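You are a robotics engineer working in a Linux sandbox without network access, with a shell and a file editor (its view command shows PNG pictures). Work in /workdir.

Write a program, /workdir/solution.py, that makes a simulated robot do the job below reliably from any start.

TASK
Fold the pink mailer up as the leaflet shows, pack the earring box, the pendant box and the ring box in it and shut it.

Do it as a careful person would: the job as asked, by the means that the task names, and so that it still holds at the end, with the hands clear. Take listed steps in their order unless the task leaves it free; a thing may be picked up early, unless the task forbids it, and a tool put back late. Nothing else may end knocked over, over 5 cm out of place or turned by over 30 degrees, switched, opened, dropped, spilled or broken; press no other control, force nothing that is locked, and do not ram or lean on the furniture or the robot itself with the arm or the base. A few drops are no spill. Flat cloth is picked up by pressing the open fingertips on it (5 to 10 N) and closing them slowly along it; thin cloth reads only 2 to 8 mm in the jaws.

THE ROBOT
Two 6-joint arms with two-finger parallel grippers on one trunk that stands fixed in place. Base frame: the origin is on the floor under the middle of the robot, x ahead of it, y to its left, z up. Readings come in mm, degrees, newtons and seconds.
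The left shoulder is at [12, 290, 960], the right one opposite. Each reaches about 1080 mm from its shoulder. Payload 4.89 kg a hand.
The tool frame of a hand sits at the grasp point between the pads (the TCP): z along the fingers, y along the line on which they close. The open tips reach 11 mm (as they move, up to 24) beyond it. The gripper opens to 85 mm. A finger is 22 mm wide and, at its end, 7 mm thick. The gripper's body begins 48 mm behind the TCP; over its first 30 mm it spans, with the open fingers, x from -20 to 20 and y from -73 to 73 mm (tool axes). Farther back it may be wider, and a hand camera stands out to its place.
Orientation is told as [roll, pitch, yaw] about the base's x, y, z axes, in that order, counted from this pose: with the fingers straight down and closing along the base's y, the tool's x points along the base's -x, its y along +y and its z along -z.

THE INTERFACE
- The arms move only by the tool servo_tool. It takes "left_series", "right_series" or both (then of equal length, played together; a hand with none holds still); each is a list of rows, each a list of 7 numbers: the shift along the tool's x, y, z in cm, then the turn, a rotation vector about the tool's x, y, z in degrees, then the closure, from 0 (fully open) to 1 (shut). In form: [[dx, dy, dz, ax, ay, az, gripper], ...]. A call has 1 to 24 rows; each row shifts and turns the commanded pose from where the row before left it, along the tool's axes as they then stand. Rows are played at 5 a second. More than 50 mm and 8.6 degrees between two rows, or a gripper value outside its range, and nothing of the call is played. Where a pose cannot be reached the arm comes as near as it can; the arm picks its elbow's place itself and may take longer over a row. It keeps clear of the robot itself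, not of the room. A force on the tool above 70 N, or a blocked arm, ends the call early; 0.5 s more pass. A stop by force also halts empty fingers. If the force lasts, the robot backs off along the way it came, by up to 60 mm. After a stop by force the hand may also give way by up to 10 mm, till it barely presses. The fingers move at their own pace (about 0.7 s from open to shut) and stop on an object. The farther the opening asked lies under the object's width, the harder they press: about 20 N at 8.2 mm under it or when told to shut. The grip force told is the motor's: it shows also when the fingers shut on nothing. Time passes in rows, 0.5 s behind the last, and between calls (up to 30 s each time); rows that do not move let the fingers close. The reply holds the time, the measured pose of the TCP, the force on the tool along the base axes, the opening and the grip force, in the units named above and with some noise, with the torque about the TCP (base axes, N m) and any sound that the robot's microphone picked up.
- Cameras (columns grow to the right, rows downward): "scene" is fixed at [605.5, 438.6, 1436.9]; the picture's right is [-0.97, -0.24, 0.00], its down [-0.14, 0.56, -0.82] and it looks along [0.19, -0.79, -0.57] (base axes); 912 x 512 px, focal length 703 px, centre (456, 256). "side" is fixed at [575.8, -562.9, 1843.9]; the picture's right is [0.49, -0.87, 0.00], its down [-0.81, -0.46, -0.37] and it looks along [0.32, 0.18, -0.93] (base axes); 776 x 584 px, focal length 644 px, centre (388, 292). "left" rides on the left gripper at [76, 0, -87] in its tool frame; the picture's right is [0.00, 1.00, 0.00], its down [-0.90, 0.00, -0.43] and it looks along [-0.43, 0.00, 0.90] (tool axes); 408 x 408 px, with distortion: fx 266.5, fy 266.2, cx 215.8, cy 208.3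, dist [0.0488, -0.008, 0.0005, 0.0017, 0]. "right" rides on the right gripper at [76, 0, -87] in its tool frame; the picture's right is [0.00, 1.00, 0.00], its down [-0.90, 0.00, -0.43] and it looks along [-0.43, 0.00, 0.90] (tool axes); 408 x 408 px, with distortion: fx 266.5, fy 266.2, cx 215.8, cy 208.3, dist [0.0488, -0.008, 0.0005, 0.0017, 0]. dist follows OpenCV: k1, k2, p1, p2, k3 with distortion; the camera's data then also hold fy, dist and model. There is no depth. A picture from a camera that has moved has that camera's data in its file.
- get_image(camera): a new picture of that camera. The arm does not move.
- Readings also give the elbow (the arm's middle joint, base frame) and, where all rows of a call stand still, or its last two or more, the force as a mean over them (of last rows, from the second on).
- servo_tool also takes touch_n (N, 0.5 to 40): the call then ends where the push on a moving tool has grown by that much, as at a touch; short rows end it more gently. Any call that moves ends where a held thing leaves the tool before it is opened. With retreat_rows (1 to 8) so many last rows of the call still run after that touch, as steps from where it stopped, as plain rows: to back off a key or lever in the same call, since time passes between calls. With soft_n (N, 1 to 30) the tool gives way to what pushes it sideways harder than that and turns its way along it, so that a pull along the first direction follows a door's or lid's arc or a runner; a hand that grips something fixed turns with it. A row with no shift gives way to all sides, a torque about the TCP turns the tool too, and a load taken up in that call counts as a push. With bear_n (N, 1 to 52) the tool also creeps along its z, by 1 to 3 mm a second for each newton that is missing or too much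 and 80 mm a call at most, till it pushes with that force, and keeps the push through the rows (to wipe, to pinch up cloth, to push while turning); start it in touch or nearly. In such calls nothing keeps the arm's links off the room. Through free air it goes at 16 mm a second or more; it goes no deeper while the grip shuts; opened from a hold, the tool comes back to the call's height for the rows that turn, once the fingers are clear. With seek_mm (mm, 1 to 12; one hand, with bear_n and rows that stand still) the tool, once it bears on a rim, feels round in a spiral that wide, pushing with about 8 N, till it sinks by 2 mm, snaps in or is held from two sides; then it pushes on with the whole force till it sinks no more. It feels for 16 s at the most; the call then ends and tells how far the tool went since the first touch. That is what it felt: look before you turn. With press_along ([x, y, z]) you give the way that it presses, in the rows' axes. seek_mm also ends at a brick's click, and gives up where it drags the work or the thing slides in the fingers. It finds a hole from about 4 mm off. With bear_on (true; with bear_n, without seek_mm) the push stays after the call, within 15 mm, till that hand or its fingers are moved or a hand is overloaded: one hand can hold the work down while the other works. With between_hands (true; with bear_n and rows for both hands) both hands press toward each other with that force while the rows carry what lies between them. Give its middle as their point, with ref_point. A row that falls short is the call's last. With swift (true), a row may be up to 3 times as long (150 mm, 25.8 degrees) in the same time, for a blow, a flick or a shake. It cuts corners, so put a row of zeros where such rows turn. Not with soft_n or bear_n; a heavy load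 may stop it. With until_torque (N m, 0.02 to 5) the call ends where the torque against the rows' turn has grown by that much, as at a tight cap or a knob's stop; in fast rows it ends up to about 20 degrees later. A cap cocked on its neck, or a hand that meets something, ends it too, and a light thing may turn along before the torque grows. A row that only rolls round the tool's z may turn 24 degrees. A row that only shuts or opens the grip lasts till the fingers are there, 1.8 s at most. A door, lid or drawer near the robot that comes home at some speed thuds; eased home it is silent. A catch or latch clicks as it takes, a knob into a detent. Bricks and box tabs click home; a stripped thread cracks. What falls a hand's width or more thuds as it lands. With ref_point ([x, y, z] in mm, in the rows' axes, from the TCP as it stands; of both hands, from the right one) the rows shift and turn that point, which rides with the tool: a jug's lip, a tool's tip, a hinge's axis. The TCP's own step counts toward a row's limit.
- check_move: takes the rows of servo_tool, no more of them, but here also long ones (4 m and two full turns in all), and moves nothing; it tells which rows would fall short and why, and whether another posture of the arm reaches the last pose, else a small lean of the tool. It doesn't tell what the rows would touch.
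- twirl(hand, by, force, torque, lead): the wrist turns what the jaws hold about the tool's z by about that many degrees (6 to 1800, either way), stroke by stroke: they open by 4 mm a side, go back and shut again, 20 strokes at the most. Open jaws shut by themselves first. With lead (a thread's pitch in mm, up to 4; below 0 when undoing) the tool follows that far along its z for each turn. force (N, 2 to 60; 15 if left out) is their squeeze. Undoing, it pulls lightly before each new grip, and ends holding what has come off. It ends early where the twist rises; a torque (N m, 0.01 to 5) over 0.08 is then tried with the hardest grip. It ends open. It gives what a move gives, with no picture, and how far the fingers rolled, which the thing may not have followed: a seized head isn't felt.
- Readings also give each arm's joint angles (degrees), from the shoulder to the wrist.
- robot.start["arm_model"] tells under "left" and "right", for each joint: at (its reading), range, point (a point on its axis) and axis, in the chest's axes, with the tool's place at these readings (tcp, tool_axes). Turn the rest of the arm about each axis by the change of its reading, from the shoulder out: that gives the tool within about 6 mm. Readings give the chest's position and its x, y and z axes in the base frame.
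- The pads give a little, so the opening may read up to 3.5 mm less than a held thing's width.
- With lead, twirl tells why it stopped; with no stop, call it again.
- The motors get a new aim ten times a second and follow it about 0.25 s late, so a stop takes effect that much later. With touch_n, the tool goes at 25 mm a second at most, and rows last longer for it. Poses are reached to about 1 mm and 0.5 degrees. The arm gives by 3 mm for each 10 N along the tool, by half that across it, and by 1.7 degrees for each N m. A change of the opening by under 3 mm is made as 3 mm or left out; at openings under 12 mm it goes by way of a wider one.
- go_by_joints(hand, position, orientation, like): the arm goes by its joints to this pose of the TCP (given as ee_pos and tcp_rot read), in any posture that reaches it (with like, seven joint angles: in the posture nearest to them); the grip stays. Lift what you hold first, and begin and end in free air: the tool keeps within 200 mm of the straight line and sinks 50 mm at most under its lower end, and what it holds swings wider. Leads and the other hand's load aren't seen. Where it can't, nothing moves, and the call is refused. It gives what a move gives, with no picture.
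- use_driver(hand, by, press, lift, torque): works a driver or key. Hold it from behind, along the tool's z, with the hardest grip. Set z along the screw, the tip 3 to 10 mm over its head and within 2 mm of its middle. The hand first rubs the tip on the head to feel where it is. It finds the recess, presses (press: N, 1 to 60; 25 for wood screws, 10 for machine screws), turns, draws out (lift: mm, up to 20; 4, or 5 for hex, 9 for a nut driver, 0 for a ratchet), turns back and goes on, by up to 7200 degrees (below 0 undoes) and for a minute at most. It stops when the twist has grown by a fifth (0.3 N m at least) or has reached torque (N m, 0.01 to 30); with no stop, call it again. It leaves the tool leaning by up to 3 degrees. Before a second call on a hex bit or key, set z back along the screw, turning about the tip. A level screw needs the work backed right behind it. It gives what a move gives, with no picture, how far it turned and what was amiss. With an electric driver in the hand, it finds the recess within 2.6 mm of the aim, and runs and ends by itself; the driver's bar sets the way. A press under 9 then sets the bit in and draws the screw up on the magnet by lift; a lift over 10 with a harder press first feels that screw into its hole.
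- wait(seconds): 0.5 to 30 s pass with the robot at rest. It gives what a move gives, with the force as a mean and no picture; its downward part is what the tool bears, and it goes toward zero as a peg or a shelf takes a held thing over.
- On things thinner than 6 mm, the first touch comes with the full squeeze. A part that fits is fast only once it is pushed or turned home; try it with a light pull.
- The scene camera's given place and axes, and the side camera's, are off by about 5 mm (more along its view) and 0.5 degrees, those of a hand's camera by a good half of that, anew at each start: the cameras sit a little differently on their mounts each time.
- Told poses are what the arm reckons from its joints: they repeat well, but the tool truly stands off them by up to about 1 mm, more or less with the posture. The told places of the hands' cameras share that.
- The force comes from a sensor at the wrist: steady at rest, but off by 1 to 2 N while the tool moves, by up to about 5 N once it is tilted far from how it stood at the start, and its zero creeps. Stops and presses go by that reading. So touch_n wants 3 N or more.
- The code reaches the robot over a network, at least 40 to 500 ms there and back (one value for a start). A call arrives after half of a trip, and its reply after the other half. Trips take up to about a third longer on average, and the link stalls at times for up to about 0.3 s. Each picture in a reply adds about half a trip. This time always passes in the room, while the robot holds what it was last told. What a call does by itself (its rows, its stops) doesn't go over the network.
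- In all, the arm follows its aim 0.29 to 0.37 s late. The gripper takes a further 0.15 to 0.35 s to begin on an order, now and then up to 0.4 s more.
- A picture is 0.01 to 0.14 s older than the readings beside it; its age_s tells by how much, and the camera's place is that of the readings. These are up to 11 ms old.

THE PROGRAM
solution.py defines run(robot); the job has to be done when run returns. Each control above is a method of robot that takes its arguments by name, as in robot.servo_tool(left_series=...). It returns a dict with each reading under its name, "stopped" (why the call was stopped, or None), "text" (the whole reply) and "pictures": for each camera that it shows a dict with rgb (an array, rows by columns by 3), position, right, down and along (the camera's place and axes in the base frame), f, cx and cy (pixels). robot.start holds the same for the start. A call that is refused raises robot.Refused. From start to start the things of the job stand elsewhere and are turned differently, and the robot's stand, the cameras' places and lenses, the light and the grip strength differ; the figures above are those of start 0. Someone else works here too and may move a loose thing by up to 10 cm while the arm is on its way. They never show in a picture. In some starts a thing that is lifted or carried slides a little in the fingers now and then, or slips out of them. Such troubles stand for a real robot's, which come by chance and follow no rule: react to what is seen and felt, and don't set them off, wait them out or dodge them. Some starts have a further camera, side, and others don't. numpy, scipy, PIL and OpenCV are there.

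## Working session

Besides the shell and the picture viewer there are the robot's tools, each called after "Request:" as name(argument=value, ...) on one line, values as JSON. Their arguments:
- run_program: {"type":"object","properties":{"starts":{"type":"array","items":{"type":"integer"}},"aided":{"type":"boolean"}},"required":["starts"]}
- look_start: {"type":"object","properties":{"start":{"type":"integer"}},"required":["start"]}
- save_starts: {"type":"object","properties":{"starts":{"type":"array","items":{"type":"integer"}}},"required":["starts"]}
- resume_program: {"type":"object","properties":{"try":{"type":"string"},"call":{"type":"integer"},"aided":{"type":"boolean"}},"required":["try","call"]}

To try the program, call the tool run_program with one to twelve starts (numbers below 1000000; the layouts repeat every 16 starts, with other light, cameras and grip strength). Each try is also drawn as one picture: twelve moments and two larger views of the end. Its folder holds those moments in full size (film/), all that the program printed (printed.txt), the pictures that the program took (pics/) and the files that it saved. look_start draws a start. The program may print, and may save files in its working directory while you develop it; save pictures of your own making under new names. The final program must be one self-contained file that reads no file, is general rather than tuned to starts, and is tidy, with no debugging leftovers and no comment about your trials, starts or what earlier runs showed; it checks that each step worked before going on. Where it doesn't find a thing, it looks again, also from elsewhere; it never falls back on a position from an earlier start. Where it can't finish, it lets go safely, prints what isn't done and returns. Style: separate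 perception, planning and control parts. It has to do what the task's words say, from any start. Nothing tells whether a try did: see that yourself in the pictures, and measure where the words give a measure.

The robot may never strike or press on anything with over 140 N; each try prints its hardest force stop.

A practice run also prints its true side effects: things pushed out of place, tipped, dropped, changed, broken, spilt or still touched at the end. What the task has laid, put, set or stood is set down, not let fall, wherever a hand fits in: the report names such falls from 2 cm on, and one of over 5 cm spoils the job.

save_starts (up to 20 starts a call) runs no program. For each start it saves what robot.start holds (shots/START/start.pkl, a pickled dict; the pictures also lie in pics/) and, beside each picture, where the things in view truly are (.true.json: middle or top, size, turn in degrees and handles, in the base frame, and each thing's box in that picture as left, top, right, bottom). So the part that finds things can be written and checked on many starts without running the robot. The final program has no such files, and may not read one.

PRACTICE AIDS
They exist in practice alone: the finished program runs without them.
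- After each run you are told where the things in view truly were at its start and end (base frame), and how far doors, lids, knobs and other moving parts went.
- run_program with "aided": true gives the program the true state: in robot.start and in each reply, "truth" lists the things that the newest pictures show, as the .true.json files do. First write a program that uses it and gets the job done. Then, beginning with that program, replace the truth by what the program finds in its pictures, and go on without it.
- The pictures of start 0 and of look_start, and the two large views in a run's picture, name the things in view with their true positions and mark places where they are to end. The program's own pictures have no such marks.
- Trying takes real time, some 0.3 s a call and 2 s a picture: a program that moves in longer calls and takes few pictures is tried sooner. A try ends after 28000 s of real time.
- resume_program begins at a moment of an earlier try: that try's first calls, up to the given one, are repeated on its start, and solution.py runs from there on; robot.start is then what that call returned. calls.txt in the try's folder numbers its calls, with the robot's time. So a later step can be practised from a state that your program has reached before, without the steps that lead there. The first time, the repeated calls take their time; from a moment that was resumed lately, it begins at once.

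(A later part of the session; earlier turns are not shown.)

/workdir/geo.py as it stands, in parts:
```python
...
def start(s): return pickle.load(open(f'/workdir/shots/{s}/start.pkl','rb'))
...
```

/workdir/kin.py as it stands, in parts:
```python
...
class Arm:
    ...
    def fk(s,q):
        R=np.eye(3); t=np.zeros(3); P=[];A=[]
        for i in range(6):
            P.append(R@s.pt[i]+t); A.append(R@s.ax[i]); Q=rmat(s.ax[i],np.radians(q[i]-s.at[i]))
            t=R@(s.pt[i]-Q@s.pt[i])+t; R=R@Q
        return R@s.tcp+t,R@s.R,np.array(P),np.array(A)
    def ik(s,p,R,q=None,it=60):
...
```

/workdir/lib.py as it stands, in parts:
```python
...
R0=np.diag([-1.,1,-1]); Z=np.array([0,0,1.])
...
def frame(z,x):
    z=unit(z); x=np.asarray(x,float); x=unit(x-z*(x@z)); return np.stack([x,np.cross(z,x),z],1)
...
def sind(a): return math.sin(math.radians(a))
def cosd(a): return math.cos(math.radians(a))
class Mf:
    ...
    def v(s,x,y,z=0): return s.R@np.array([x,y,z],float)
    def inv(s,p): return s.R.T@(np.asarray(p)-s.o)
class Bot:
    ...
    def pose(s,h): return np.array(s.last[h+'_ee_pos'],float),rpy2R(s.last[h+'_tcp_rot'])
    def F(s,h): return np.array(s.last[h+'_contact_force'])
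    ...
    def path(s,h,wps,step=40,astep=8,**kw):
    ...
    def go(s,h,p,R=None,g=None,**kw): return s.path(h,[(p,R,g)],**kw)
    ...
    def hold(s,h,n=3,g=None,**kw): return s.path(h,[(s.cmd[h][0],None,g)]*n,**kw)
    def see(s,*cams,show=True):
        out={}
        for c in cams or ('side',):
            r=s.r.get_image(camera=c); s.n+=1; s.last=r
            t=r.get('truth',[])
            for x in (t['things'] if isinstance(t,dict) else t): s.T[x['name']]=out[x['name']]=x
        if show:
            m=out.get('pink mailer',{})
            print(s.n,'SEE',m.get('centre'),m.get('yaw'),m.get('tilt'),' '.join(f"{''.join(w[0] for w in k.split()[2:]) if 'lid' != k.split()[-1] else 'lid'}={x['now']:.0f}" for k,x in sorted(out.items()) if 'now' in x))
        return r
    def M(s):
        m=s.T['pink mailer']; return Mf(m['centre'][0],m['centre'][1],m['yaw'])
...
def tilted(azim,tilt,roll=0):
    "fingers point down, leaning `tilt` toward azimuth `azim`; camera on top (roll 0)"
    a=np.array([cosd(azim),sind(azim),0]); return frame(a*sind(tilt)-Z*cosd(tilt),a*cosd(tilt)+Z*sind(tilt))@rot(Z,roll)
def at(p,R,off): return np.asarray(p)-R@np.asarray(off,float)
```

Request:
resume_program(try="runs/004_start0", call=22, aided=true)

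```text
start 0: the program ran to its end; ended at 60 s after 23 calls; force stops 0; side effects: mailer is still touched; picture: runs/005_start0/film.png
truly, at the start (base frame, mm): pink mailer middle [824.0, -364.0, 741.0], turned -86.0 degrees; earring box middle [960.0, -184.0, 750.0], turned 140.0 degrees; pink mailer inside top [828.0, -364.0, 743.0], turned -86.0 degrees; pendant box middle [887.0, -96.0, 749.0], turned 177.0 degrees; ring box middle [795.0, -104.0, 752.0], turned 12.0 degrees; polish jar middle [755.0, 15.0, 760.0], turned -90.0 degrees; cleaner bottle middle [755.0, -42.0, 773.0], turned -90.0 degrees; pink mailer front wall middle [751.0, -370.0, 741.0], turned to 0.0 degrees (shut 90.0, open 0.0); pink mailer right front ear middle [760.0, -470.0, 741.0], turned to -0.0 degrees (shut 90.0, open 0.0); pink mailer left front ear middle [744.0, -269.0, 741.0], turned to -0.0 degrees (shut 90.0, open 0.0); wax stick middle [813.0, 15.0, 763.0], turned -90.0 degrees; ear back tin middle [817.0, -42.0, 760.0], turned -90.0 degrees; dusting brush middle [865.0, 15.0, 772.0], turned -90.0 degrees; pink mailer right outer wall middle [832.0, -472.0, 741.0], turned to -0.0 degrees (shut 90.0, open 0.0); pink mailer left outer wall middle [815.0, -257.0, 741.0], turned to -0.0 degrees (shut 90.0, open 0.0); pink mailer right wall top middle [834.0, -499.0, 741.0], turned to -0.0 degrees (shut 90.0, open 0.0)
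truly, at the end (base frame, mm): pink mailer middle [774.0, -351.0, 741.0], turned -87.0 degrees; earring box middle [960.0, -184.0, 750.0], turned 140.0 degrees; pendant box middle [887.0, -96.0, 749.0], turned 177.0 degrees; ring box middle [795.0, -104.0, 752.0], turned 12.0 degrees; pink mailer front wall middle [702.0, -355.0, 742.0], turned to 0.0 degrees (shut 90.0, open 0.0); pink mailer left outer wall middle [769.0, -244.0, 742.0], turned to 0.2 degrees (shut 90.0, open 0.0); pink mailer right front ear middle [708.0, -455.0, 742.0], turned to 0.0 degrees (shut 90.0, open 0.0); pink mailer back wall middle [847.0, -348.0, 742.0], turned to 0.0 degrees (shut 90.0, open 0.0); pink mailer left back ear middle [841.0, -247.0, 742.0], turned to 0.4 degrees (shut 90.0, open 0.0); pink mailer left wall top middle [768.0, -216.0, 742.0], turned to -0.0 degrees (shut 90.0, open 0.0); pink mailer left front ear middle [698.0, -254.0, 742.0], turned to 0.5 degrees (shut 90.0, open 0.0); pink mailer left inner wall middle [766.0, -190.0, 742.0], turned to -0.0 degrees (shut 90.0, open 0.0); pink mailer right outer wall middle [779.0, -459.0, 742.0], turned to 0.3 degrees (shut 90.0, open 0.0); pink mailer right wall top middle [781.0, -486.0, 742.0], turned to -0.0 degrees (shut 90.0, open 0.0); pink mailer left lid wing middle [915.0, -255.0, 742.0], turned to 0.1 degrees (shut 90.0, open 0.0); pink mailer lid middle [918.0, -344.0, 742.0], turned to -0.0 degrees (shut 90.0, open 0.0)
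truly, parts that move: pink mailer front wall turns from 90 (shut) to 0 (open) degrees: 0 at the start, 0 to 0.2 on the way, 0 at the end; pink mailer right front ear turns from 90 (shut) to 0 (open) degrees: -0 at the start, -0 to -0 on the way, 0 at the end; pink mailer left front ear turns from 90 (shut) to 0 (open) degrees: -0 at the start, -0 to 0.5 on the way, 0.5 at the end; pink mailer right outer wall turns from 90 (shut) to 0 (open) degrees: -0 at the start, -0 to 0.3 on the way, 0.3 at the end; pink mailer left outer wall turns from 90 (shut) to 0 (open) degrees: -0 at the start, -0 to 0.2 on the way, 0.2 at the end; pink mailer right wall top turns from 90 (shut) to 0 (open) degrees: -0 at the start, -0 to -0 on the way, -0 at the end; pink mailer right inner wall turns from 90 (shut) to 0 (open) degrees: 0 at the start, 0 to 0 on the way, -0 at the end; pink mailer right back ear turns from 90 (shut) to 0 (open) degrees: 0 at the start, 0 to 0.5 on the way, 0.5 at the end
2 SEE [767.0, -352.0, 741.0] -89.0 0 bw=0 fw=0 lbe=0 lfe=0 liw=-0 low=0 lwt=-0 rbe=0 rfe=0 row=0 rwt=-0
3 r [ 650. -450.  900.] e [0.  0.1 0.3] 0.2 F [-0.1 -0.3  0. ] o 0.0  
4 l [ 600. -100.  950.] e [-0.2  0.2 -0.8] 0.3 F [ 1.1 -0.2  0.6] o 0.0  
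5 l [ 776.3 -303.1  824.3] e [-0.8  0.3 -1.1] 0.6 F [-0.3  0.3  0.9] o 0.0  
6 l [ 776.3 -303.1  774.3] e [-0.3  0.6  0.1] 0.2 F [0.1 0.  1.6] o 0.0  
7 l [ 776.3 -303.1  759.3] e [-0.4  0.6  8. ] 0.2 F [0.4 0.  2.2] o 0.0  stopped in row 1 (left hand): TOUCH
8 l [ 775.8 -302.7  764.8] e [0.1 0.2 2.4] 0.1 F [-0.5  0.4  4.6] o 0.0  
9 l [ 775.8 -302.7  764.8] e [0.1 0.2 2.4] 0.1 F [-0.4  0.2  5. ] o 0.0  
10 r [ 653.7 -394.   803.3] e [-0.1  0.8  0.9] 0.5 F [-0.2 -0.9  0.5] o 0.0  
11 r [ 653.7 -394.   771.3] e [-0.5  0.9  1.1] 0.5 F [ 0.7 -0.6  0.5] o 0.0  
12 r [ 653.7 -394.   759.3] e [-0.4  1.1  4.2] 0.4 F [-0.3 -0.5  1.6] o 0.0  stopped in row 1 (right hand): TOUCH
z0 0.20000000000004547
13 r [ 653.7 -394.   764. ] e [-0.2 -0.5 -0.4] 0.4 F [ 0.5 -0.5  0.9] o 0.0  
14 r [ 666.7 -393.8  764. ] e [-0.1 -0.4 -0.2] 0.4 F [-0.6 -1.   0. ] o 0.0  
[ 40.4 -90.1   0.5] [0.2 0.1 1.8]
15 SEE [773.0, -351.0, 741.0] -87.0 0 bw=0 fw=0 lbe=0 lfe=0 liw=-0 llw=0 low=0 lwt=-0 rfe=0 row=0 rwt=-0
16 r [ 667.7 -393.7  767. ] e [ 0.1 -0.1 -0.2] 0.4 F [ 0.2 -0.9  0.2] o 0.0  
17 SEE [774.0, -351.0, 741.0] -87.0 0 bw=0 fw=0 lbe=0 lfe=0 liw=-0 llw=0 low=0 lwt=-0 rfe=0 row=0 rwt=-0
18 r [ 668.7 -393.7  770. ] e [ 0.1 -0.7 -0.4] 0.4 F [0.3 0.1 0.4] o 0.0  
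19 SEE [774.0, -351.0, 741.0] -87.0 0 bw=0 fw=0 lbe=0 lfe=0 liw=-0 llw=0 low=0 lwt=-0 rfe=0 row=0 rwt=-0
20 r [ 669.7 -393.7  773. ] e [ 0.2 -0.2 -0.5] 0.4 F [ 0.  -0.1  0. ] o 0.0  
21 SEE [774.0, -351.0, 741.0] -87.0 0 bw=0 fw=0 lbe=0 lfe=0 liw=-0 llw=0 low=0 lwt=-0 rfe=0 row=0 rwt=-0
22 r [ 670.7 -393.7  776. ] e [-0.  -0.8 -0.5] 0.4 F [-0.9 -0.1 -0.4] o 0.0  
23 SEE [774.0, -351.0, 741.0] -87.0 0 bw=0 fw=0 lbe=0 lfe=0 liw=-0 llw=0 low=0 lwt=-0 rfe=0 row=0 rwt=-0
```

```bash
cd /workdir; ls runs/005_start0/film runs/005_start0/pics | grep -v json | tr '\n' ' '; cat runs/005_start0/calls.txt | tail -3; python3 -c "
from PIL import Image; print(Image.open('runs/005_start0/film.png').size)"
```

```text
runs/005_start0/film: 00_0s.png 01_7s.png 02_13s.png 03_19s.png 04_24s.png 05_31s.png 06_31s.png 07_38s.png 08_44s.png 09_49s.png 10_55s.png 11_60s.png  runs/005_start0/pics: 028_right.png 029_right.png 030_side.png 046_right.png 049_right.png 051_right.png 053_right.png 055_right.png 43 58.1 s get_image
44 59.5 s servo_tool
45 59.6 s get_image
(1280, 1000)
```

View /workdir/runs/005_start0/film.png

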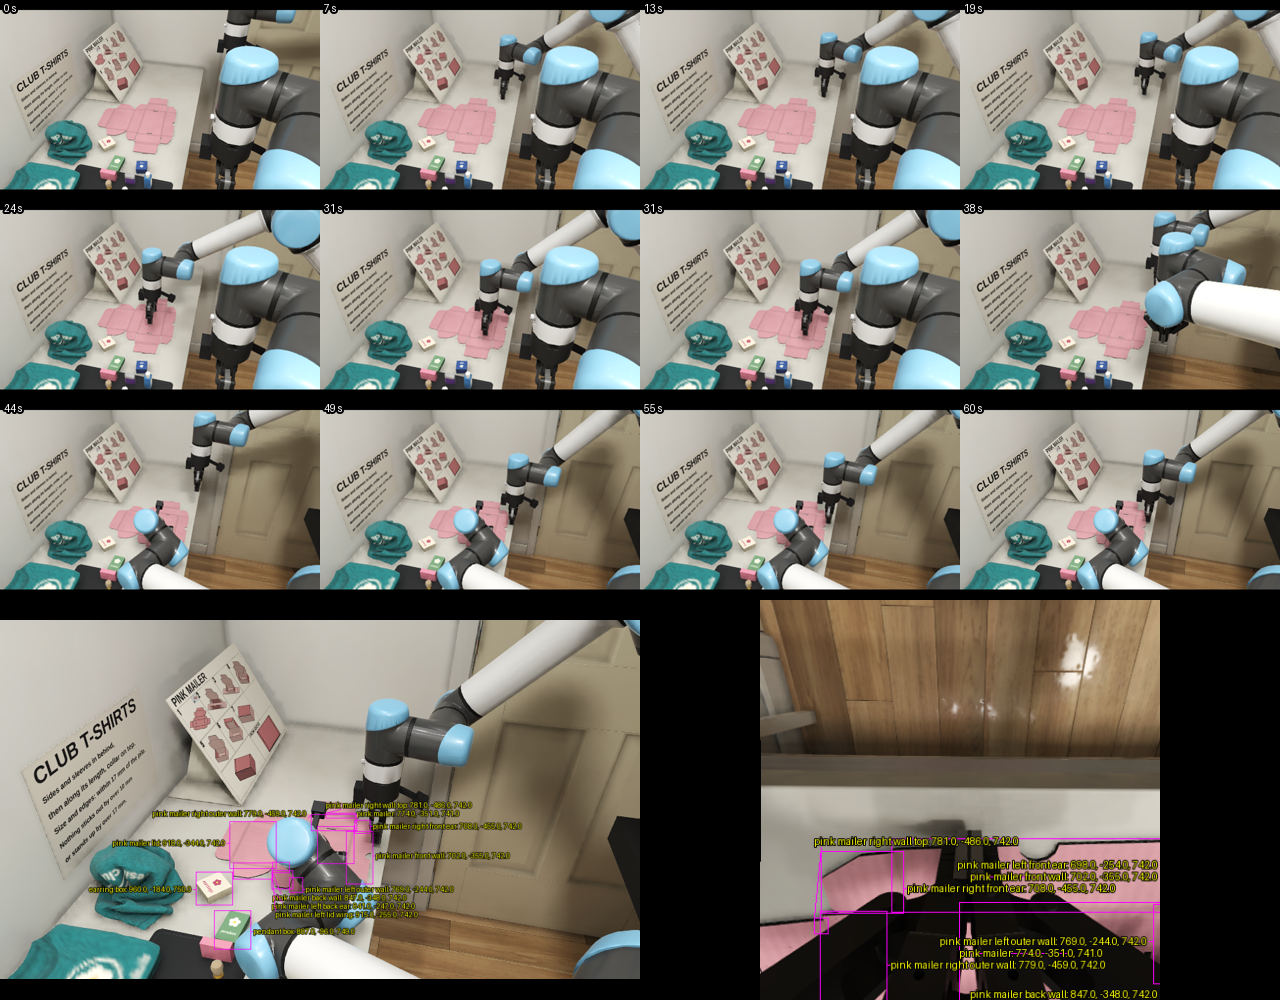

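```bash
cd /workdir; cat > solution.py <<'E'
import sys,os; sys.path.insert(0,'/workdir')
from lib import *
def run(robot):
    b=Bot(robot); b.see('side'); M=b.M()
    b.go('right',[650,-450,900],R0,1)
    RL=tilted(-90,45)
    b.go('left',[600,-100,950],tilted(-90,0),1)
    b.go('left',at(M(25,20,60),RL,[-11,0,23.3]),RL,1)
    b.go('left',at(M(25,20,10),RL,[-11,0,23.3]),RL,1)
    b.go('left',at(M(25,20,-5),RL,[-11,0,23.3]),touch_n=4)
    b.hold('left',4,bear_n=15,bear_on=True,press_along=list(RL.T@-Z))
    R=frame(M.v(0,0,-1),-M.ey)  # camera to the front; finger's narrow side meets the edge
    tip=[-11,0,23.3]
    b.go('right',at(M(25,-103,40),R,tip),R,1)
    b.go('right',at(M(25,-103,8),R,tip),R,1)
    b.go('right',at(M(25,-103,-4),R,tip),touch_n=3)
    z0=M.inv(b.pose('right')[0]+R@tip)[2]; print('z0',z0)
    b.go('right',at(M(25,-103,z0+.5),R,tip))
    b.go('right',at(M(25,-90,z0+.5),R,tip),touch_n=3,step=1)
    print(M.inv(b.pose('right')[0]+R@tip), b.F('left'))
    b.see('right')
    p=b.cmd['right'][0]
    b.go('right',p+M.v(0,1.0,0),step=1.5)
    for i in range(1,5):
        b.go('right',p+M.v(0,1+1.0*i,3*i),step=1.5); b.see('right')
E

```

```text
(no output)
```

Request:
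resume_program(try="runs/004_start0", call=22, aided=true)

```text
start 0: the program ran to its end; ended at 60 s after 22 calls; force stops 0; side effects: none; picture: runs/006_start0/film.png
truly, at the start (base frame, mm): pink mailer middle [824.0, -364.0, 741.0], turned -86.0 degrees; earring box middle [960.0, -184.0, 750.0], turned 140.0 degrees; pink mailer inside top [828.0, -364.0, 743.0], turned -86.0 degrees; pendant box middle [887.0, -96.0, 749.0], turned 177.0 degrees; ring box middle [795.0, -104.0, 752.0], turned 12.0 degrees; polish jar middle [755.0, 15.0, 760.0], turned -90.0 degrees; cleaner bottle middle [755.0, -42.0, 773.0], turned -90.0 degrees; pink mailer front wall middle [751.0, -370.0, 741.0], turned to 0.0 degrees (shut 90.0, open 0.0); pink mailer right front ear middle [760.0, -470.0, 741.0], turned to -0.0 degrees (shut 90.0, open 0.0); pink mailer left front ear middle [744.0, -269.0, 741.0], turned to -0.0 degrees (shut 90.0, open 0.0); wax stick middle [813.0, 15.0, 763.0], turned -90.0 degrees; ear back tin middle [817.0, -42.0, 760.0], turned -90.0 degrees; dusting brush middle [865.0, 15.0, 772.0], turned -90.0 degrees; pink mailer right outer wall middle [832.0, -472.0, 741.0], turned to -0.0 degrees (shut 90.0, open 0.0); pink mailer left outer wall middle [815.0, -257.0, 741.0], turned to -0.0 degrees (shut 90.0, open 0.0); pink mailer right wall top middle [834.0, -499.0, 741.0], turned to -0.0 degrees (shut 90.0, open 0.0)
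truly, at the end (base frame, mm): pink mailer middle [776.0, -351.0, 741.0], turned -88.0 degrees; earring box middle [960.0, -184.0, 750.0], turned 140.0 degrees; pendant box middle [887.0, -96.0, 749.0], turned 177.0 degrees; ring box middle [795.0, -104.0, 752.0], turned 12.0 degrees; pink mailer front wall middle [704.0, -353.0, 742.0], turned to 0.2 degrees (shut 90.0, open 0.0); pink mailer right front ear middle [708.0, -454.0, 742.0], turned to 0.0 degrees (shut 90.0, open 0.0); pink mailer left outer wall middle [773.0, -244.0, 742.0], turned to 0.2 degrees (shut 90.0, open 0.0); pink mailer left front ear middle [702.0, -253.0, 742.0], turned to 0.5 degrees (shut 90.0, open 0.0); pink mailer back wall middle [850.0, -349.0, 742.0], turned to 0.0 degrees (shut 90.0, open 0.0); pink mailer left wall top middle [772.0, -216.0, 742.0], turned to -0.0 degrees (shut 90.0, open 0.0); pink mailer left back ear middle [845.0, -248.0, 742.0], turned to 0.5 degrees (shut 90.0, open 0.0); pink mailer right outer wall middle [780.0, -459.0, 742.0], turned to 0.3 degrees (shut 90.0, open 0.0); pink mailer left inner wall middle [772.0, -190.0, 742.0], turned to -0.0 degrees (shut 90.0, open 0.0); pink mailer right wall top middle [780.0, -486.0, 742.0], turned to -0.0 degrees (shut 90.0, open 0.0); pink mailer right back ear middle [851.0, -450.0, 742.0], turned to 0.5 degrees (shut 90.0, open 0.0); pink mailer lid middle [921.0, -347.0, 742.0], turned to -0.0 degrees (shut 90.0, open 0.0)
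truly, parts that move: pink mailer front wall turns from 90 (shut) to 0 (open) degrees: 0 at the start, 0 to 0.2 on the way, 0.2 at the end; pink mailer right front ear turns from 90 (shut) to 0 (open) degrees: -0 at the start, -0 to -0 on the way, 0 at the end; pink mailer left front ear turns from 90 (shut) to 0 (open) degrees: -0 at the start, -0 to 0.5 on the way, 0.5 at the end; pink mailer right outer wall turns from 90 (shut) to 0 (open) degrees: -0 at the start, -0 to 0.3 on the way, 0.3 at the end; pink mailer left outer wall turns from 90 (shut) to 0 (open) degrees: -0 at the start, -0 to 0.2 on the way, 0.2 at the end; pink mailer right wall top turns from 90 (shut) to 0 (open) degrees: -0 at the start, -0 to -0 on the way, -0 at the end; pink mailer back wall turns from 90 (shut) to 0 (open) degrees: 0 at the start, 0 to 0 on the way, 0 at the end; pink mailer left wall top turns from 90 (shut) to 0 (open) degrees: -0 at the start, -0 to -0 on the way, -0 at the end
1 SEE [767.0, -352.0, 741.0] -89.0 0 bw=0 fw=0 lbe=0 lfe=0 liw=-0 low=0 lwt=-0 rbe=0 rfe=0 row=0 rwt=-0
2 r [ 650. -450.  900.] e [-0.3  0.   0.4] 0.3 F [ 0.7 -0.2  0.4] o 0.0  
3 l [ 600. -100.  950.] e [-0.1  0.7 -1. ] 0.2 F [ 0.3 -0.6 -0.3] o 0.0  
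4 l [ 787.4 -367.9  824.3] e [-29.3  41.8  18.7] 6.7 F [-0.1  0.4  0.7] o 0.0 SHORT 
5 l [ 787.4 -367.9  774.3] e [-28.7  39.5  64.4] 6.1 F [0.4 0.  0.5] o 0.0 SHORT 
6 l [ 787.4 -367.9  759.3] e [-28.5  39.2  75.9] 0.1 F [-0.5  0.8  0.9] o 0.0 SHORT 
7 l [ 758.9 -328.7  835.2] e [  0.6   1.1 -18.6] 0.0 F [-0.2  0.7  1.2] o 0.0 SHORT 
8 r [ 653.5 -379.   803.3] e [-0.5  0.1  0.4] 0.5 F [ 0.  -0.6  0.2] o 0.0  
9 r [ 653.5 -379.   771.3] e [-0.7  0.2  0.7] 0.5 F [ 0.1 -0.8  1. ] o 0.0  
10 r [ 653.5 -379.   759.3] e [-0.8  0.2  4.2] 0.4 F [ 0.9 -0.7  1.8] o 0.0  stopped in row 1 (right hand): TOUCH
z0 0.20000000000004547
11 r [ 653.5 -379.   764. ] e [0.2 0.5 0.5] 0.4 F [-0.1 -0.8  1. ] o 0.0  
12 r [ 666.5 -378.8  764. ] e [0.3 0.4 0.5] 0.4 F [ 0.5 -0.8  0.4] o 0.0  
[ 24.6 -89.6   1.2] [-0.1  0.4  1.3]
13 SEE [775.0, -351.0, 741.0] -88.0 0 bw=0 fw=0 lbe=0 lfe=0 liw=-0 low=0 lwt=-0 rbe=0 rfe=0 row=0 rwt=-0
14 r [ 667.5 -378.7  764. ] e [ 0.7 -0.5  0.5] 0.4 F [ 0.2 -0.4  0.8] o 0.0  
15 r [ 668.5 -378.7  767. ] e [ 0.6 -0.2  0.3] 0.4 F [-0.2 -0.5  0.2] o 0.0  
16 SEE [776.0, -351.0, 741.0] -88.0 0 bw=0 fw=0 lbe=0 lfe=0 liw=-0 low=0 lwt=-0 rbe=0 rfe=0 row=0 rwt=-0
17 r [ 669.5 -378.7  770. ] e [0.5 0.1 0. ] 0.4 F [0.  0.  0.4] o 0.0  
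18 SEE [776.0, -351.0, 741.0] -88.0 0 bw=0 fw=0 lbe=0 lfe=0 liw=-0 low=0 lwt=-0 rbe=0 rfe=0 row=0 rwt=-0
19 r [ 670.5 -378.7  773. ] e [-0.5  0.1  0. ] 0.4 F [ 0.  -0.2  0.3] o 0.0  
20 SEE [776.0, -351.0, 741.0] -88.0 0 bw=0 fw=0 lbe=0 lfe=0 liw=-0 low=0 lwt=-0 rbe=0 rfe=0 row=0 rwt=-0
21 r [ 671.5 -378.7  776. ] e [-0.5  0.3  0.2] 0.4 F [-0.7  0.1 -0.3] o 0.0  
22 SEE [776.0, -351.0, 741.0] -88.0 0 bw=0 fw=0 lbe=0 lfe=0 liw=-0 low=0 lwt=-0 rbe=0 rfe=0 row=0 rwt=-0
```

```bash
cd /workdir; cat > reach.py <<'E'
from kin import *; from lib import *; from geo import start
A=Arm(start(0),'left')
for P in ([650,-250,760],[700,-250,760],[700,-330,760],[760,-330,760],[700,-400,760],[800,-380,760]):
    print(P,'rows tilt, cols azimuth; elbow angle (q3), * = wrist1 z')
    print('    ',' '.join(f'{a:8d}' for a in range(45,-136,-30)))
    for t in (0,15,30,45,60,75,90):
        row=[]
        for a in range(45,-136,-30):
            R=tilted(a,t)@rot(Z,180)
            q,e=A.ik(np.array(P,float),R,[45,50,40,100,90,45])
            row.append(f'{q[2]:3.0f}/{A.fk(q)[2][3][2]:4.0f}' if e<1 else '       -')
        print(f'{t:4d}',' '.join(row))
E
python3 reach.py
```

```text
[650, -250, 760] rows tilt, cols azimuth; elbow angle (q3), * = wrist1 z
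           45       15      -15      -45      -75     -105     -135
   0  33/1002  33/1002  33/1002  33/1002  33/1002  33/1002  33/1002
  15  30/ 993  44/ 980  52/ 971  56/ 968  54/ 973  47/ 984  34/ 998
  30  24/ 972  51/ 943  64/ 925  69/ 920  66/ 929  56/ 953  33/ 982
  45  15/ 942  53/ 892  69/ 866  76/ 861  73/ 872  61/ 908  29/ 958
  60        -  50/ 826  68/ 798  77/ 795  74/ 803  63/ 849  18/ 929
  75        -  36/ 743  61/ 727  72/ 726  67/ 729  57/ 770        -
  90        -        -  46/ 660  61/ 660  52/ 660        -        -
[700, -250, 760] rows tilt, cols azimuth; elbow angle (q3), * = wrist1 z
           45       15      -15      -45      -75     -105     -135
   0        -        -        -        -        -        -        -
  15        -  30/ 979  41/ 970  44/ 968  42/ 974  32/ 985        -
  30        -  40/ 942  54/ 924  60/ 920  56/ 930  43/ 954        -
  45        -  43/ 889  61/ 865  68/ 861  64/ 873  49/ 910        -
  60        -  40/ 822  60/ 798  69/ 795  65/ 805  51/ 853        -
  75        -  20/ 739  53/ 727  64/ 726  57/ 730  46/ 776        -
  90        -        -  36/ 660  52/ 660  38/ 660        -        -
[700, -330, 760] rows tilt, cols azimuth; elbow angle (q3), * = wrist1 z
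           45       15      -15      -45      -75     -105     -135
   0        -        -        -        -        -        -        -
  15        -        -        -        -        -        -        -
  30        -        -  30/ 925  39/ 920  36/ 928   9/ 950        -
  45        -        -  39/ 867  50/ 861  47/ 870  26/ 903        -
  60        -        -  39/ 799  52/ 795  48/ 802  29/ 841        -
  75        -        -  26/ 728  46/ 726  39/ 729  11/ 758        -
  90        -        -        -  29/ 660        -        -        -
[760, -330, 760] rows tilt, cols azimuth; elbow angle (q3), * = wrist1 z
           45       15      -15      -45      -75     -105     -135
   0        -        -        -        -        -        -        -
  15        -        -        -        -        -        -        -
  30        -        -        -  16/ 920        -        -        -
  45        -        -  20/ 865  35/ 861  28/ 872        -        -
  60        -        -  19/ 798  38/ 795  30/ 803        -        -
  75        -        -        -  30/ 726  10/ 729        -        -
  90        -        -        -        -        -        -        -
[700, -400, 760] rows tilt, cols azimuth; elbow angle (q3), * = wrist1 z
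           45       15      -15      -45      -75     -105     -135
   0        -        -        -        -        -        -        -
  15        -        -        -        -        -        -        -
  30        -        -        -        -        -        -        -
  45        -        -        -  26/ 861  22/ 868        -        -
  60        -        -        -  30/ 794  25/ 800        -        -
  75        -        -        -  19/ 726        -        -        -
  90        -        -        -        -        -        -        -
[800, -380, 760] rows tilt, cols azimuth; elbow angle (q3), * = wrist1 z
           45       15      -15      -45      -75     -105     -135
   0        -        -        -        -        -        -        -
  15        -        -        -        -        -        -        -
  30        -        -        -        -        -        -        -
  45        -        -        -        -        -        -        -
  60        -        -        -        -        -        -        -
  75        -        -        -        -        -        -        -
  90        -        -        -        -        -        -        -
```

```bash
cd /workdir; cat > solution.py <<'E'
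import sys,os; sys.path.insert(0,'/workdir')
from lib import *
def run(robot):
    b=Bot(robot); b.see('side'); M=b.M()
    b.go('right',[650,-450,900],R0,1)
    RL=tilted(-70,45)
    b.go('left',[600,-100,950],tilted(-90,0),1)
    X=-30
    b.go('left',at(M(X,5,60),RL,[-11,0,23.3]),RL,1)
    b.go('left',at(M(X,5,10),RL,[-11,0,23.3]),RL,1)
    b.go('left',at(M(X,5,-5),RL,[-11,0,23.3]),touch_n=4)
    b.hold('left',4,bear_n=15,bear_on=True,press_along=list(RL.T@-Z))
    R=frame(M.v(0,0,-1),-M.ey)  # camera to the front; finger's narrow side meets the edge
    tip=[-11,0,23.3]
    b.go('right',at(M(X,-103,40),R,tip),R,1)
    b.go('right',at(M(X,-103,8),R,tip),R,1)
    b.go('right',at(M(X,-103,-4),R,tip),touch_n=3)
    z0=M.inv(b.pose('right')[0]+R@tip)[2]; print('z0',z0)
    b.go('right',at(M(X,-103,z0+.5),R,tip))
    b.go('right',at(M(X,-90,z0+.5),R,tip),touch_n=3,step=1)
    print(M.inv(b.pose('right')[0]+R@tip), b.F('left'))
    b.see('right')
    p=b.cmd['right'][0]
    b.go('right',p+M.v(0,1.0,0),step=1.5)
    for i in range(1,5):
        b.go('right',p+M.v(0,1+1.0*i,3*i),step=1.5); b.see('right'); print(b.F('left'))
E

```

```text
(no output)
```

Request:
resume_program(try="runs/004_start0", call=22, aided=true)

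```text
start 0: the program crashed; ended at 56 s after 16 calls; force stops 0; side effects: mailer is still touched; mailer front is still touched; picture: runs/007_start0/film.png
truly, at the start (base frame, mm): pink mailer middle [824.0, -364.0, 741.0], turned -86.0 degrees; earring box middle [960.0, -184.0, 750.0], turned 140.0 degrees; pink mailer inside top [828.0, -364.0, 743.0], turned -86.0 degrees; pendant box middle [887.0, -96.0, 749.0], turned 177.0 degrees; ring box middle [795.0, -104.0, 752.0], turned 12.0 degrees; polish jar middle [755.0, 15.0, 760.0], turned -90.0 degrees; cleaner bottle middle [755.0, -42.0, 773.0], turned -90.0 degrees; pink mailer front wall middle [751.0, -370.0, 741.0], turned to 0.0 degrees (shut 90.0, open 0.0); pink mailer right front ear middle [760.0, -470.0, 741.0], turned to -0.0 degrees (shut 90.0, open 0.0); pink mailer left front ear middle [744.0, -269.0, 741.0], turned to -0.0 degrees (shut 90.0, open 0.0); wax stick middle [813.0, 15.0, 763.0], turned -90.0 degrees; ear back tin middle [817.0, -42.0, 760.0], turned -90.0 degrees; dusting brush middle [865.0, 15.0, 772.0], turned -90.0 degrees; pink mailer right outer wall middle [832.0, -472.0, 741.0], turned to -0.0 degrees (shut 90.0, open 0.0); pink mailer left outer wall middle [815.0, -257.0, 741.0], turned to -0.0 degrees (shut 90.0, open 0.0); pink mailer right wall top middle [834.0, -499.0, 741.0], turned to -0.0 degrees (shut 90.0, open 0.0)
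truly, at the end (base frame, mm): pink mailer middle [768.0, -352.0, 741.0], turned -89.0 degrees; earring box middle [960.0, -184.0, 750.0], turned 140.0 degrees; pendant box middle [887.0, -96.0, 749.0], turned 177.0 degrees; ring box middle [795.0, -104.0, 752.0], turned 12.0 degrees; pink mailer front wall middle [695.0, -353.0, 743.0], turned to 2.8 degrees (shut 90.0, open 0.0); pink mailer left outer wall middle [766.0, -244.0, 742.0], turned to 0.2 degrees (shut 90.0, open 0.0); pink mailer left front ear middle [695.0, -252.0, 743.0], turned to 0.5 degrees (shut 90.0, open 0.0); pink mailer back wall middle [841.0, -351.0, 741.0], turned to 0.0 degrees (shut 90.0, open 0.0); pink mailer left back ear middle [838.0, -250.0, 742.0], turned to 0.4 degrees (shut 90.0, open 0.0); pink mailer left wall top middle [766.0, -217.0, 742.0], turned to -0.0 degrees (shut 90.0, open 0.0); pink mailer left inner wall middle [765.0, -190.0, 742.0], turned to -0.0 degrees (shut 90.0, open 0.0); pink mailer right front ear middle [698.0, -454.0, 743.0], turned to 0.0 degrees (shut 90.0, open 0.0); pink mailer right outer wall middle [770.0, -459.0, 742.0], turned to 0.3 degrees (shut 90.0, open 0.0); pink mailer lid middle [912.0, -349.0, 742.0], turned to -0.0 degrees (shut 90.0, open 0.0); pink mailer left lid wing middle [912.0, -260.0, 742.0], turned to 0.1 degrees (shut 90.0, open 0.0); pink mailer right back ear middle [841.0, -451.0, 742.0], turned to 0.5 degrees (shut 90.0, open 0.0)
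truly, parts that move: pink mailer front wall turns from 90 (shut) to 0 (open) degrees: 0 at the start, 0 to 2.8 on the way, 2.8 at the end; pink mailer right front ear turns from 90 (shut) to 0 (open) degrees: -0 at the start, -0 to -0 on the way, 0 at the end; pink mailer left front ear turns from 90 (shut) to 0 (open) degrees: -0 at the start, -0 to 0.5 on the way, 0.5 at the end; pink mailer right outer wall turns from 90 (shut) to 0 (open) degrees: -0 at the start, -0 to 0.3 on the way, 0.3 at the end; pink mailer left outer wall turns from 90 (shut) to 0 (open) degrees: -0 at the start, -0 to 0.2 on the way, 0.2 at the end; pink mailer right wall top turns from 90 (shut) to 0 (open) degrees: -0 at the start, -0 to -0 on the way, -0 at the end; pink mailer back wall turns from 90 (shut) to 0 (open) degrees: 0 at the start, 0 to 0 on the way, 0 at the end; pink mailer left wall top turns from 90 (shut) to 0 (open) degrees: -0 at the start, -0 to -0 on the way, -0 at the end
1 SEE [767.0, -352.0, 741.0] -89.0 0 bw=0 fw=0 lbe=0 lfe=0 liw=-0 low=0 lwt=-0 rbe=0 rfe=0 row=0 rwt=-0
2 r [ 650. -450.  900.] e [-0.5 -0.2  0.1] 0.3 F [ 0.4 -0.5  0.4] o 0.0  
3 l [ 600. -100.  950.] e [ 0.   0.6 -0.7] 0.1 F [ 0.2 -0.6 -0.1] o 0.0  
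4 l [ 768.5 -313.7  824.3] e [-0.4  0.4 -0.5] 0.1 F [0.3 1.2 0.4] o 0.0  
5 l [ 768.5 -313.7  774.3] e [-0.2  0.3 -0.1] 0.1 F [-0.6  0.5  1.6] o 0.0  
6 l [ 768.5 -313.7  759.3] e [-0.3  0.7  8. ] 0.1 F [0.  0.8 2.3] o 0.0  stopped in row 1 (left hand): TOUCH
7 l [ 768.3 -313.3  766.7] e [-0.3  0.2 -0. ] 0.6 F [-2.8  2.3 14.9] o 0.0  
8 r [ 652.5 -324.   803.3] e [-1.1  0.4  0.6] 0.4 F [ 0.3 -1.5  0.6] o 0.0  
9 r [ 652.5 -324.   771.3] e [-1.  -0.5  0.6] 0.4 F [ 0.5 -0.1  0.7] o 0.0  
10 r [ 652.5 -324.   759.3] e [-1.4  0.1  4.1] 0.4 F [ 0.1 -0.4  1.1] o 0.0  stopped in row 1 (right hand): TOUCH
z0 0.10000000000002274
11 r [ 652.5 -324.   763.9] e [ 0.2 -0.4 -0.2] 0.4 F [-0.2 -0.5  0.5] o 0.0  
12 r [ 665.5 -323.8  763.9] e [-7.2 -0.3  0.7] 0.4 F [-0.4 -0.6  0.5] o 0.0  stopped in row 9 (right hand): TOUCH
[-29.8 -97.2   1.3] [-2.1  1.8 15.6]
13 SEE [768.0, -352.0, 741.0] -89.0 0 bw=0 fw=0 lbe=0 lfe=0 liw=-0 llw=0 low=0 lwt=-0 lid=-0 rfe=0 row=0
14 r [ 659.3 -324.1  764.6] e [-0.5 -0.4 -0.5] 0.5 F [-2.1 -1.   1.2] o 0.0  
15 r [ 660.3 -324.1  767.6] e [-0.7 -0.1 -1.7] 0.7 F [-4.2 -1.8 -0.2] o 0.0  
16 SEE [768.0, -352.0, 741.0] -89.0 0 bw=0 fw=3 lbe=0 lfe=0 liw=-0 llw=0 low=0 lwt=-0 lid=-0 rfe=0 row=0
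Traceback (most recent call last):
  File "solution.py", line 26, in run
    b.go('right',p+M.v(0,1+1.0*i,3*i),step=1.5); b.see('right'); print(b.F('left'))
                                                                       ~~~^^^^^^^^
  File "/workdir/lib.py", line 28, in F
    def F(s,h): return np.array(s.last[h+'_contact_force'])
                                ~~~~~~^^^^^^^^^^^^^^^^^^^^
KeyError: 'left_contact_force'
```

```bash
cd /workdir; sed -i 's/r=s.r.get_image(camera=c); s.n+=1; s.last=r/r=s.r.get_image(camera=c); s.n+=1/' lib.py
cat > solution.py <<'E'
import sys,os; sys.path.insert(0,'/workdir')
from lib import *
def run(robot):
    b=Bot(robot); b.see('right'); M=b.M(); X=-30
    R=b.cmd['right'][1]; tip=[-11,0,23.3]
    def P(a,r,off=0): return at(M(X,-49-r*cosd(a)-off*sind(a),1.5+r*sind(a)-off*cosd(a)),R,tip)
    b.quiet=True
    for a in (10,20,30,40):
        b.go('right',P(a,46,2),step=1.5); r=b.hold('right',3); print(a,b.F('right'),b.F('left')); b.see('right')
    # let go, then push from outside
    b.go('right',P(40,60,2),step=3); b.see('right')
    b.go('right',at(M(X,-110,2),R,tip),step=10);b.see('right')
    for a in (45,60,75,90,105,120):
        b.go('right',at(M(X,-100,2),R,tip),step=10)
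        b.path('right',[(P(c,40,1.5),) for c in range(10,a+1,5)],step=5); b.hold('right',3); print(a,b.F('right'),b.F('left')); b.see('right')
        b.path('right',[(P(c,40,1.5),) for c in range(a,9,-10)],step=10)
        b.go('right',at(M(X,-110,2),R,tip),step=10);b.see('right')
    robot.wait(seconds=20); b.see('right')
E
grep -n . runs/007_start0/calls.txt | tail -3
```

```text
36:36 54.2 s servo_tool
37:37 55.6 s servo_tool
38:38 55.7 s get_image
```

Request:
resume_program(try="runs/007_start0", call=37, aided=true)

```text
start 0: the program ran to its end; ended at 159 s after 61 calls; force stops 1, the hardest at 70 N; side effects: mailer is still touched; picture: runs/008_start0/film.png
truly, at the start (base frame, mm): pink mailer middle [824.0, -364.0, 741.0], turned -86.0 degrees; earring box middle [960.0, -184.0, 750.0], turned 140.0 degrees; pink mailer inside top [828.0, -364.0, 743.0], turned -86.0 degrees; pendant box middle [887.0, -96.0, 749.0], turned 177.0 degrees; ring box middle [795.0, -104.0, 752.0], turned 12.0 degrees; polish jar middle [755.0, 15.0, 760.0], turned -90.0 degrees; cleaner bottle middle [755.0, -42.0, 773.0], turned -90.0 degrees; pink mailer front wall middle [751.0, -370.0, 741.0], turned to 0.0 degrees (shut 90.0, open 0.0); pink mailer right front ear middle [760.0, -470.0, 741.0], turned to -0.0 degrees (shut 90.0, open 0.0); pink mailer left front ear middle [744.0, -269.0, 741.0], turned to -0.0 degrees (shut 90.0, open 0.0); wax stick middle [813.0, 15.0, 763.0], turned -90.0 degrees; ear back tin middle [817.0, -42.0, 760.0], turned -90.0 degrees; dusting brush middle [865.0, 15.0, 772.0], turned -90.0 degrees; pink mailer right outer wall middle [832.0, -472.0, 741.0], turned to -0.0 degrees (shut 90.0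, open 0.0); pink mailer left outer wall middle [815.0, -257.0, 741.0], turned to -0.0 degrees (shut 90.0, open 0.0); pink mailer right wall top middle [834.0, -499.0, 741.0], turned to -0.0 degrees (shut 90.0, open 0.0)
truly, at the end (base frame, mm): pink mailer middle [782.0, -348.0, 741.0], turned -89.0 degrees; earring box middle [960.0, -184.0, 750.0], turned 140.0 degrees; pendant box middle [887.0, -96.0, 749.0], turned 177.0 degrees; ring box middle [795.0, -104.0, 752.0], turned 12.0 degrees; pink mailer left outer wall middle [781.0, -240.0, 742.0], turned to 0.3 degrees (shut 90.0, open 0.0); pink mailer front wall middle [709.0, -349.0, 742.0], turned to 0.4 degrees (shut 90.0, open 0.0); pink mailer back wall middle [855.0, -347.0, 742.0], turned to 0.0 degrees (shut 90.0, open 0.0); pink mailer left back ear middle [852.0, -246.0, 742.0], turned to 0.4 degrees (shut 90.0, open 0.0); pink mailer left wall top middle [780.0, -213.0, 742.0], turned to -0.0 degrees (shut 90.0, open 0.0); pink mailer left front ear middle [709.0, -248.0, 742.0], turned to 0.4 degrees (shut 90.0, open 0.0); pink mailer left inner wall middle [780.0, -186.0, 742.0], turned to -0.0 degrees (shut 90.0, open 0.0); pink mailer right front ear middle [711.0, -449.0, 742.0], turned to 0.0 degrees (shut 90.0, open 0.0); pink mailer lid middle [926.0, -346.0, 742.0], turned to -0.0 degrees (shut 90.0, open 0.0); pink mailer right outer wall middle [783.0, -455.0, 742.0], turned to 0.0 degrees (shut 90.0, open 0.0); pink mailer left lid wing middle [926.0, -257.0, 742.0], turned to 0.1 degrees (shut 90.0, open 0.0); pink mailer right back ear middle [854.0, -448.0, 742.0], turned to 0.4 degrees (shut 90.0, open 0.0)
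truly, parts that move: pink mailer front wall turns from 90 (shut) to 0 (open) degrees: 0 at the start, 0 to 6.3 on the way, 0.4 at the end; pink mailer right front ear turns from 90 (shut) to 0 (open) degrees: -0 at the start, -0 to -0 on the way, 0 at the end; pink mailer left front ear turns from 90 (shut) to 0 (open) degrees: -0 at the start, -0 to 0.5 on the way, 0.4 at the end; pink mailer right outer wall turns from 90 (shut) to 0 (open) degrees: -0 at the start, -0 to 0.3 on the way, 0 at the end; pink mailer left outer wall turns from 90 (shut) to 0 (open) degrees: -0 at the start, -0 to 0.3 on the way, 0.3 at the end; pink mailer right wall top turns from 90 (shut) to 0 (open) degrees: -0 at the start, -0 to -0 on the way, -0 at the end; pink mailer back wall turns from 90 (shut) to 0 (open) degrees: 0 at the start, 0 to 0.1 on the way, 0 at the end; pink mailer left wall top turns from 90 (shut) to 0 (open) degrees: -0 at the start, -0 to -0 on the way, -0 at the end
, -352.0, 741.0] -89.0 0 bw=0 fw=0 lbe=0 lfe=0 liw=-0 llw=0 low=0 lwt=-0 lid=-0 rfe=0 row=0
15 SEE [769.0, -352.0, 741.0] -89.0 0 bw=0 fw=0 lbe=0 lfe=0 liw=-0 llw=0 low=0 lwt=-0 lid=-0 rfe=0 row=0
17 SEE [769.0, -352.0, 741.0] -89.0 0 bw=0 fw=0 lbe=0 lfe=0 liw=-0 llw=0 low=0 lwt=-0 lid=-0 rfe=0 row=0
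45 [ 0.2 -0.5  0.4] [ 1.1  1.5 14.7]
21 SEE [769.0, -352.0, 741.0] -89.0 0 bw=0 fw=0 lbe=0 lfe=0 liw=-0 llw=0 low=0 lwt=-0 lid=-0 rfe=0 row=0
24 SEE [769.0, -352.0, 741.0] -89.0 0 bw=0 fw=0 lbe=0 lfe=0 liw=-0 llw=0 low=0 lwt=-0 lid=-0 rfe=0 row=0
60 [-3.8 -0.5 -1. ] [ 2.   1.  14.6]
28 SEE [769.0, -352.0, 741.0] -89.0 0 bw=0 fw=0 lbe=0 lfe=0 liw=-0 llw=0 low=0 lwt=-0 lid=-0 rfe=0 row=0
31 SEE [769.0, -352.0, 741.0] -89.0 0 bw=0 fw=0 lbe=0 lfe=0 liw=-0 llw=0 low=0 lwt=-0 lid=-0 rfe=0 row=0
75 [-16.8   0.8  -0.4] [13.3 -0.6 14.6]
35 SEE [771.0, -351.0, 741.0] -89.0 0 bw=0 fw=0 lbe=0 lfe=0 liw=-0 llw=0 low=0 lwt=-0 lid=-0 rfe=0 row=0
38 SEE [770.0, -351.0, 741.0] -89.0 0 bw=0 fw=0 lbe=0 lfe=0 liw=-0 llw=0 low=0 lwt=-0 lid=-0 rfe=0 row=0
90 [-33.3   0.6   3.6] [26.8 -1.1 14.4]
42 SEE [774.0, -349.0, 741.0] -89.0 0 bw=0 fw=0 lbe=0 lfe=0 liw=-0 llw=0 low=0 lwt=-0 lid=-0 rfe=0 row=0
45 SEE [771.0, -351.0, 741.0] -89.0 0 bw=0 fw=0 lbe=0 lfe=0 liw=-0 llw=0 low=0 lwt=-0 lid=-0 rfe=0 row=0
105 [-51.1   3.9  10.3] [43.9 -4.1 13.7]
49 SEE [778.0, -348.0, 741.0] -89.0 0 bw=0 fw=0 lbe=0 lfe=0 liw=-0 llw=0 low=0 lwt=-0 lid=-0 rfe=0 row=0
52 SEE [772.0, -352.0, 741.0] -89.0 0 bw=0 fw=0 lbe=0 lfe=0 liw=-0 llw=0 low=0 lwt=-0 lid=0 rfe=0 row=0
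54 r [ 723.3 -322.7  801.8] e [-14.2   5.1   4.1] 4.9 F [-0.9 -0.5  2.5] o 0.0  stops so far: 1, the hardest at 70 N stopped in row 24 (right hand): the force on the tool passed its limit at 70 N (the readings are from after the stop) (hand on the other arm)
55 r [ 709.2 -317.5  805.1] e [-0.6  0.2  0.9] 1.0 F [-1.8 -0.4  3.3] o 0.0  stops so far: 1, the hardest at 70 N
120 [-1.8 -0.4  3.3] [-0.6 -0.3  4.1]
56 SEE [781.0, -348.0, 741.0] -89.0 0 bw=0 fw=0 lbe=0 lfe=0 liw=-0 llw=0 low=0 lwt=-0 lid=-0 rfe=0 row=0
57 r [ 668.1 -323.7  770.4] e [-1.4  0.3  0.2] 1.1 F [ 0.4 -0.5  0.7] o 0.0  stops so far: 1, the hardest at 70 N
58 r [ 646.8 -324.1  765.4] e [-1.3  0.3  0.5] 1.1 F [ 0.2 -0.1  0.9] o 0.0  stops so far: 1, the hardest at 70 N
59 SEE [782.0, -348.0, 741.0] -89.0 0 bw=0 fw=0 lbe=0 lfe=0 liw=-0 llw=0 low=0 lwt=-0 lid=-0 rfe=0 row=0
60 SEE [782.0, -348.0, 741.0] -89.0 0 bw=0 fw=0 lbe=0 lfe=0 liw=-0 llw=0 low=0 lwt=-0 lid=-0 rfe=0 row=0
```

```bash
cd /workdir; head -8 runs/008_start0/printed.txt | cut -c1-150; ls runs/008_start0/pics | head -8; python3 -c "
from geo import *
import glob
ims=[]
for f,cx,cy in (('shots/3/pics/000_scene.png',635,350),('shots/13/pics/000_scene.png',830,200),('shots/10/pics/000_scene.png',700,130),('shots/5/pics/000_scene.png',660,290),('shots/14/pics/000_scene.png',730,330)):
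    im=cv2.imread(f); im=cv2.copyMakeBorder(im,200,200,200,200,0); c=im[cy+200-130:cy+200+130,cx+200-90:cx+200+90]
    c=(255*(c/255.)**0.5).astype(np.uint8); ims.append(cv2.resize(c,None,fx=2,fy=2,interpolation=cv2.INTER_CUBIC))
cv2.imwrite('pics/a.png',np.hstack(ims))"
```

```text
1 SEE [768.0, -352.0, 741.0] -89.0 0 bw=0 fw=3 lbe=0 lfe=0 liw=-0 llw=0 low=0 lwt=-0 lid=-0 rfe=0 row=0
10 [-4.6 -0.3 -1.1] [ 2.2  1.6 14.5]
4 SEE [769.0, -352.0, 741.0] -89.0 0 bw=0 fw=6 lbe=0 lfe=0 liw=-0 llw=0 low=0 lwt=-0 lid=-0 rfe=0 row=0
20 [-0.9 -0.8  0.5] [ 1.8  1.6 14.8]
7 SEE [769.0, -352.0, 741.0] -89.0 0 bw=0 fw=0 lbe=0 lfe=0 liw=-0 llw=0 low=0 lwt=-0 lid=-0 rfe=0 row=0
30 [-0.2  0.3 -0.5] [ 1.8  1.8 14.8]
10 SEE [769.0, -352.0, 741.0] -89.0 0 bw=0 fw=0 lbe=0 lfe=0 liw=-0 llw=0 low=0 lwt=-0 lid=-0 rfe=0 row=0
40 [ 0.6 -0.1 -0.2] [ 1.4  1.7 14.5]
050_right.json
050_right.png
053_right.json
053_right.png
057_right.json
057_right.png
060_right.json
060_right.png
```

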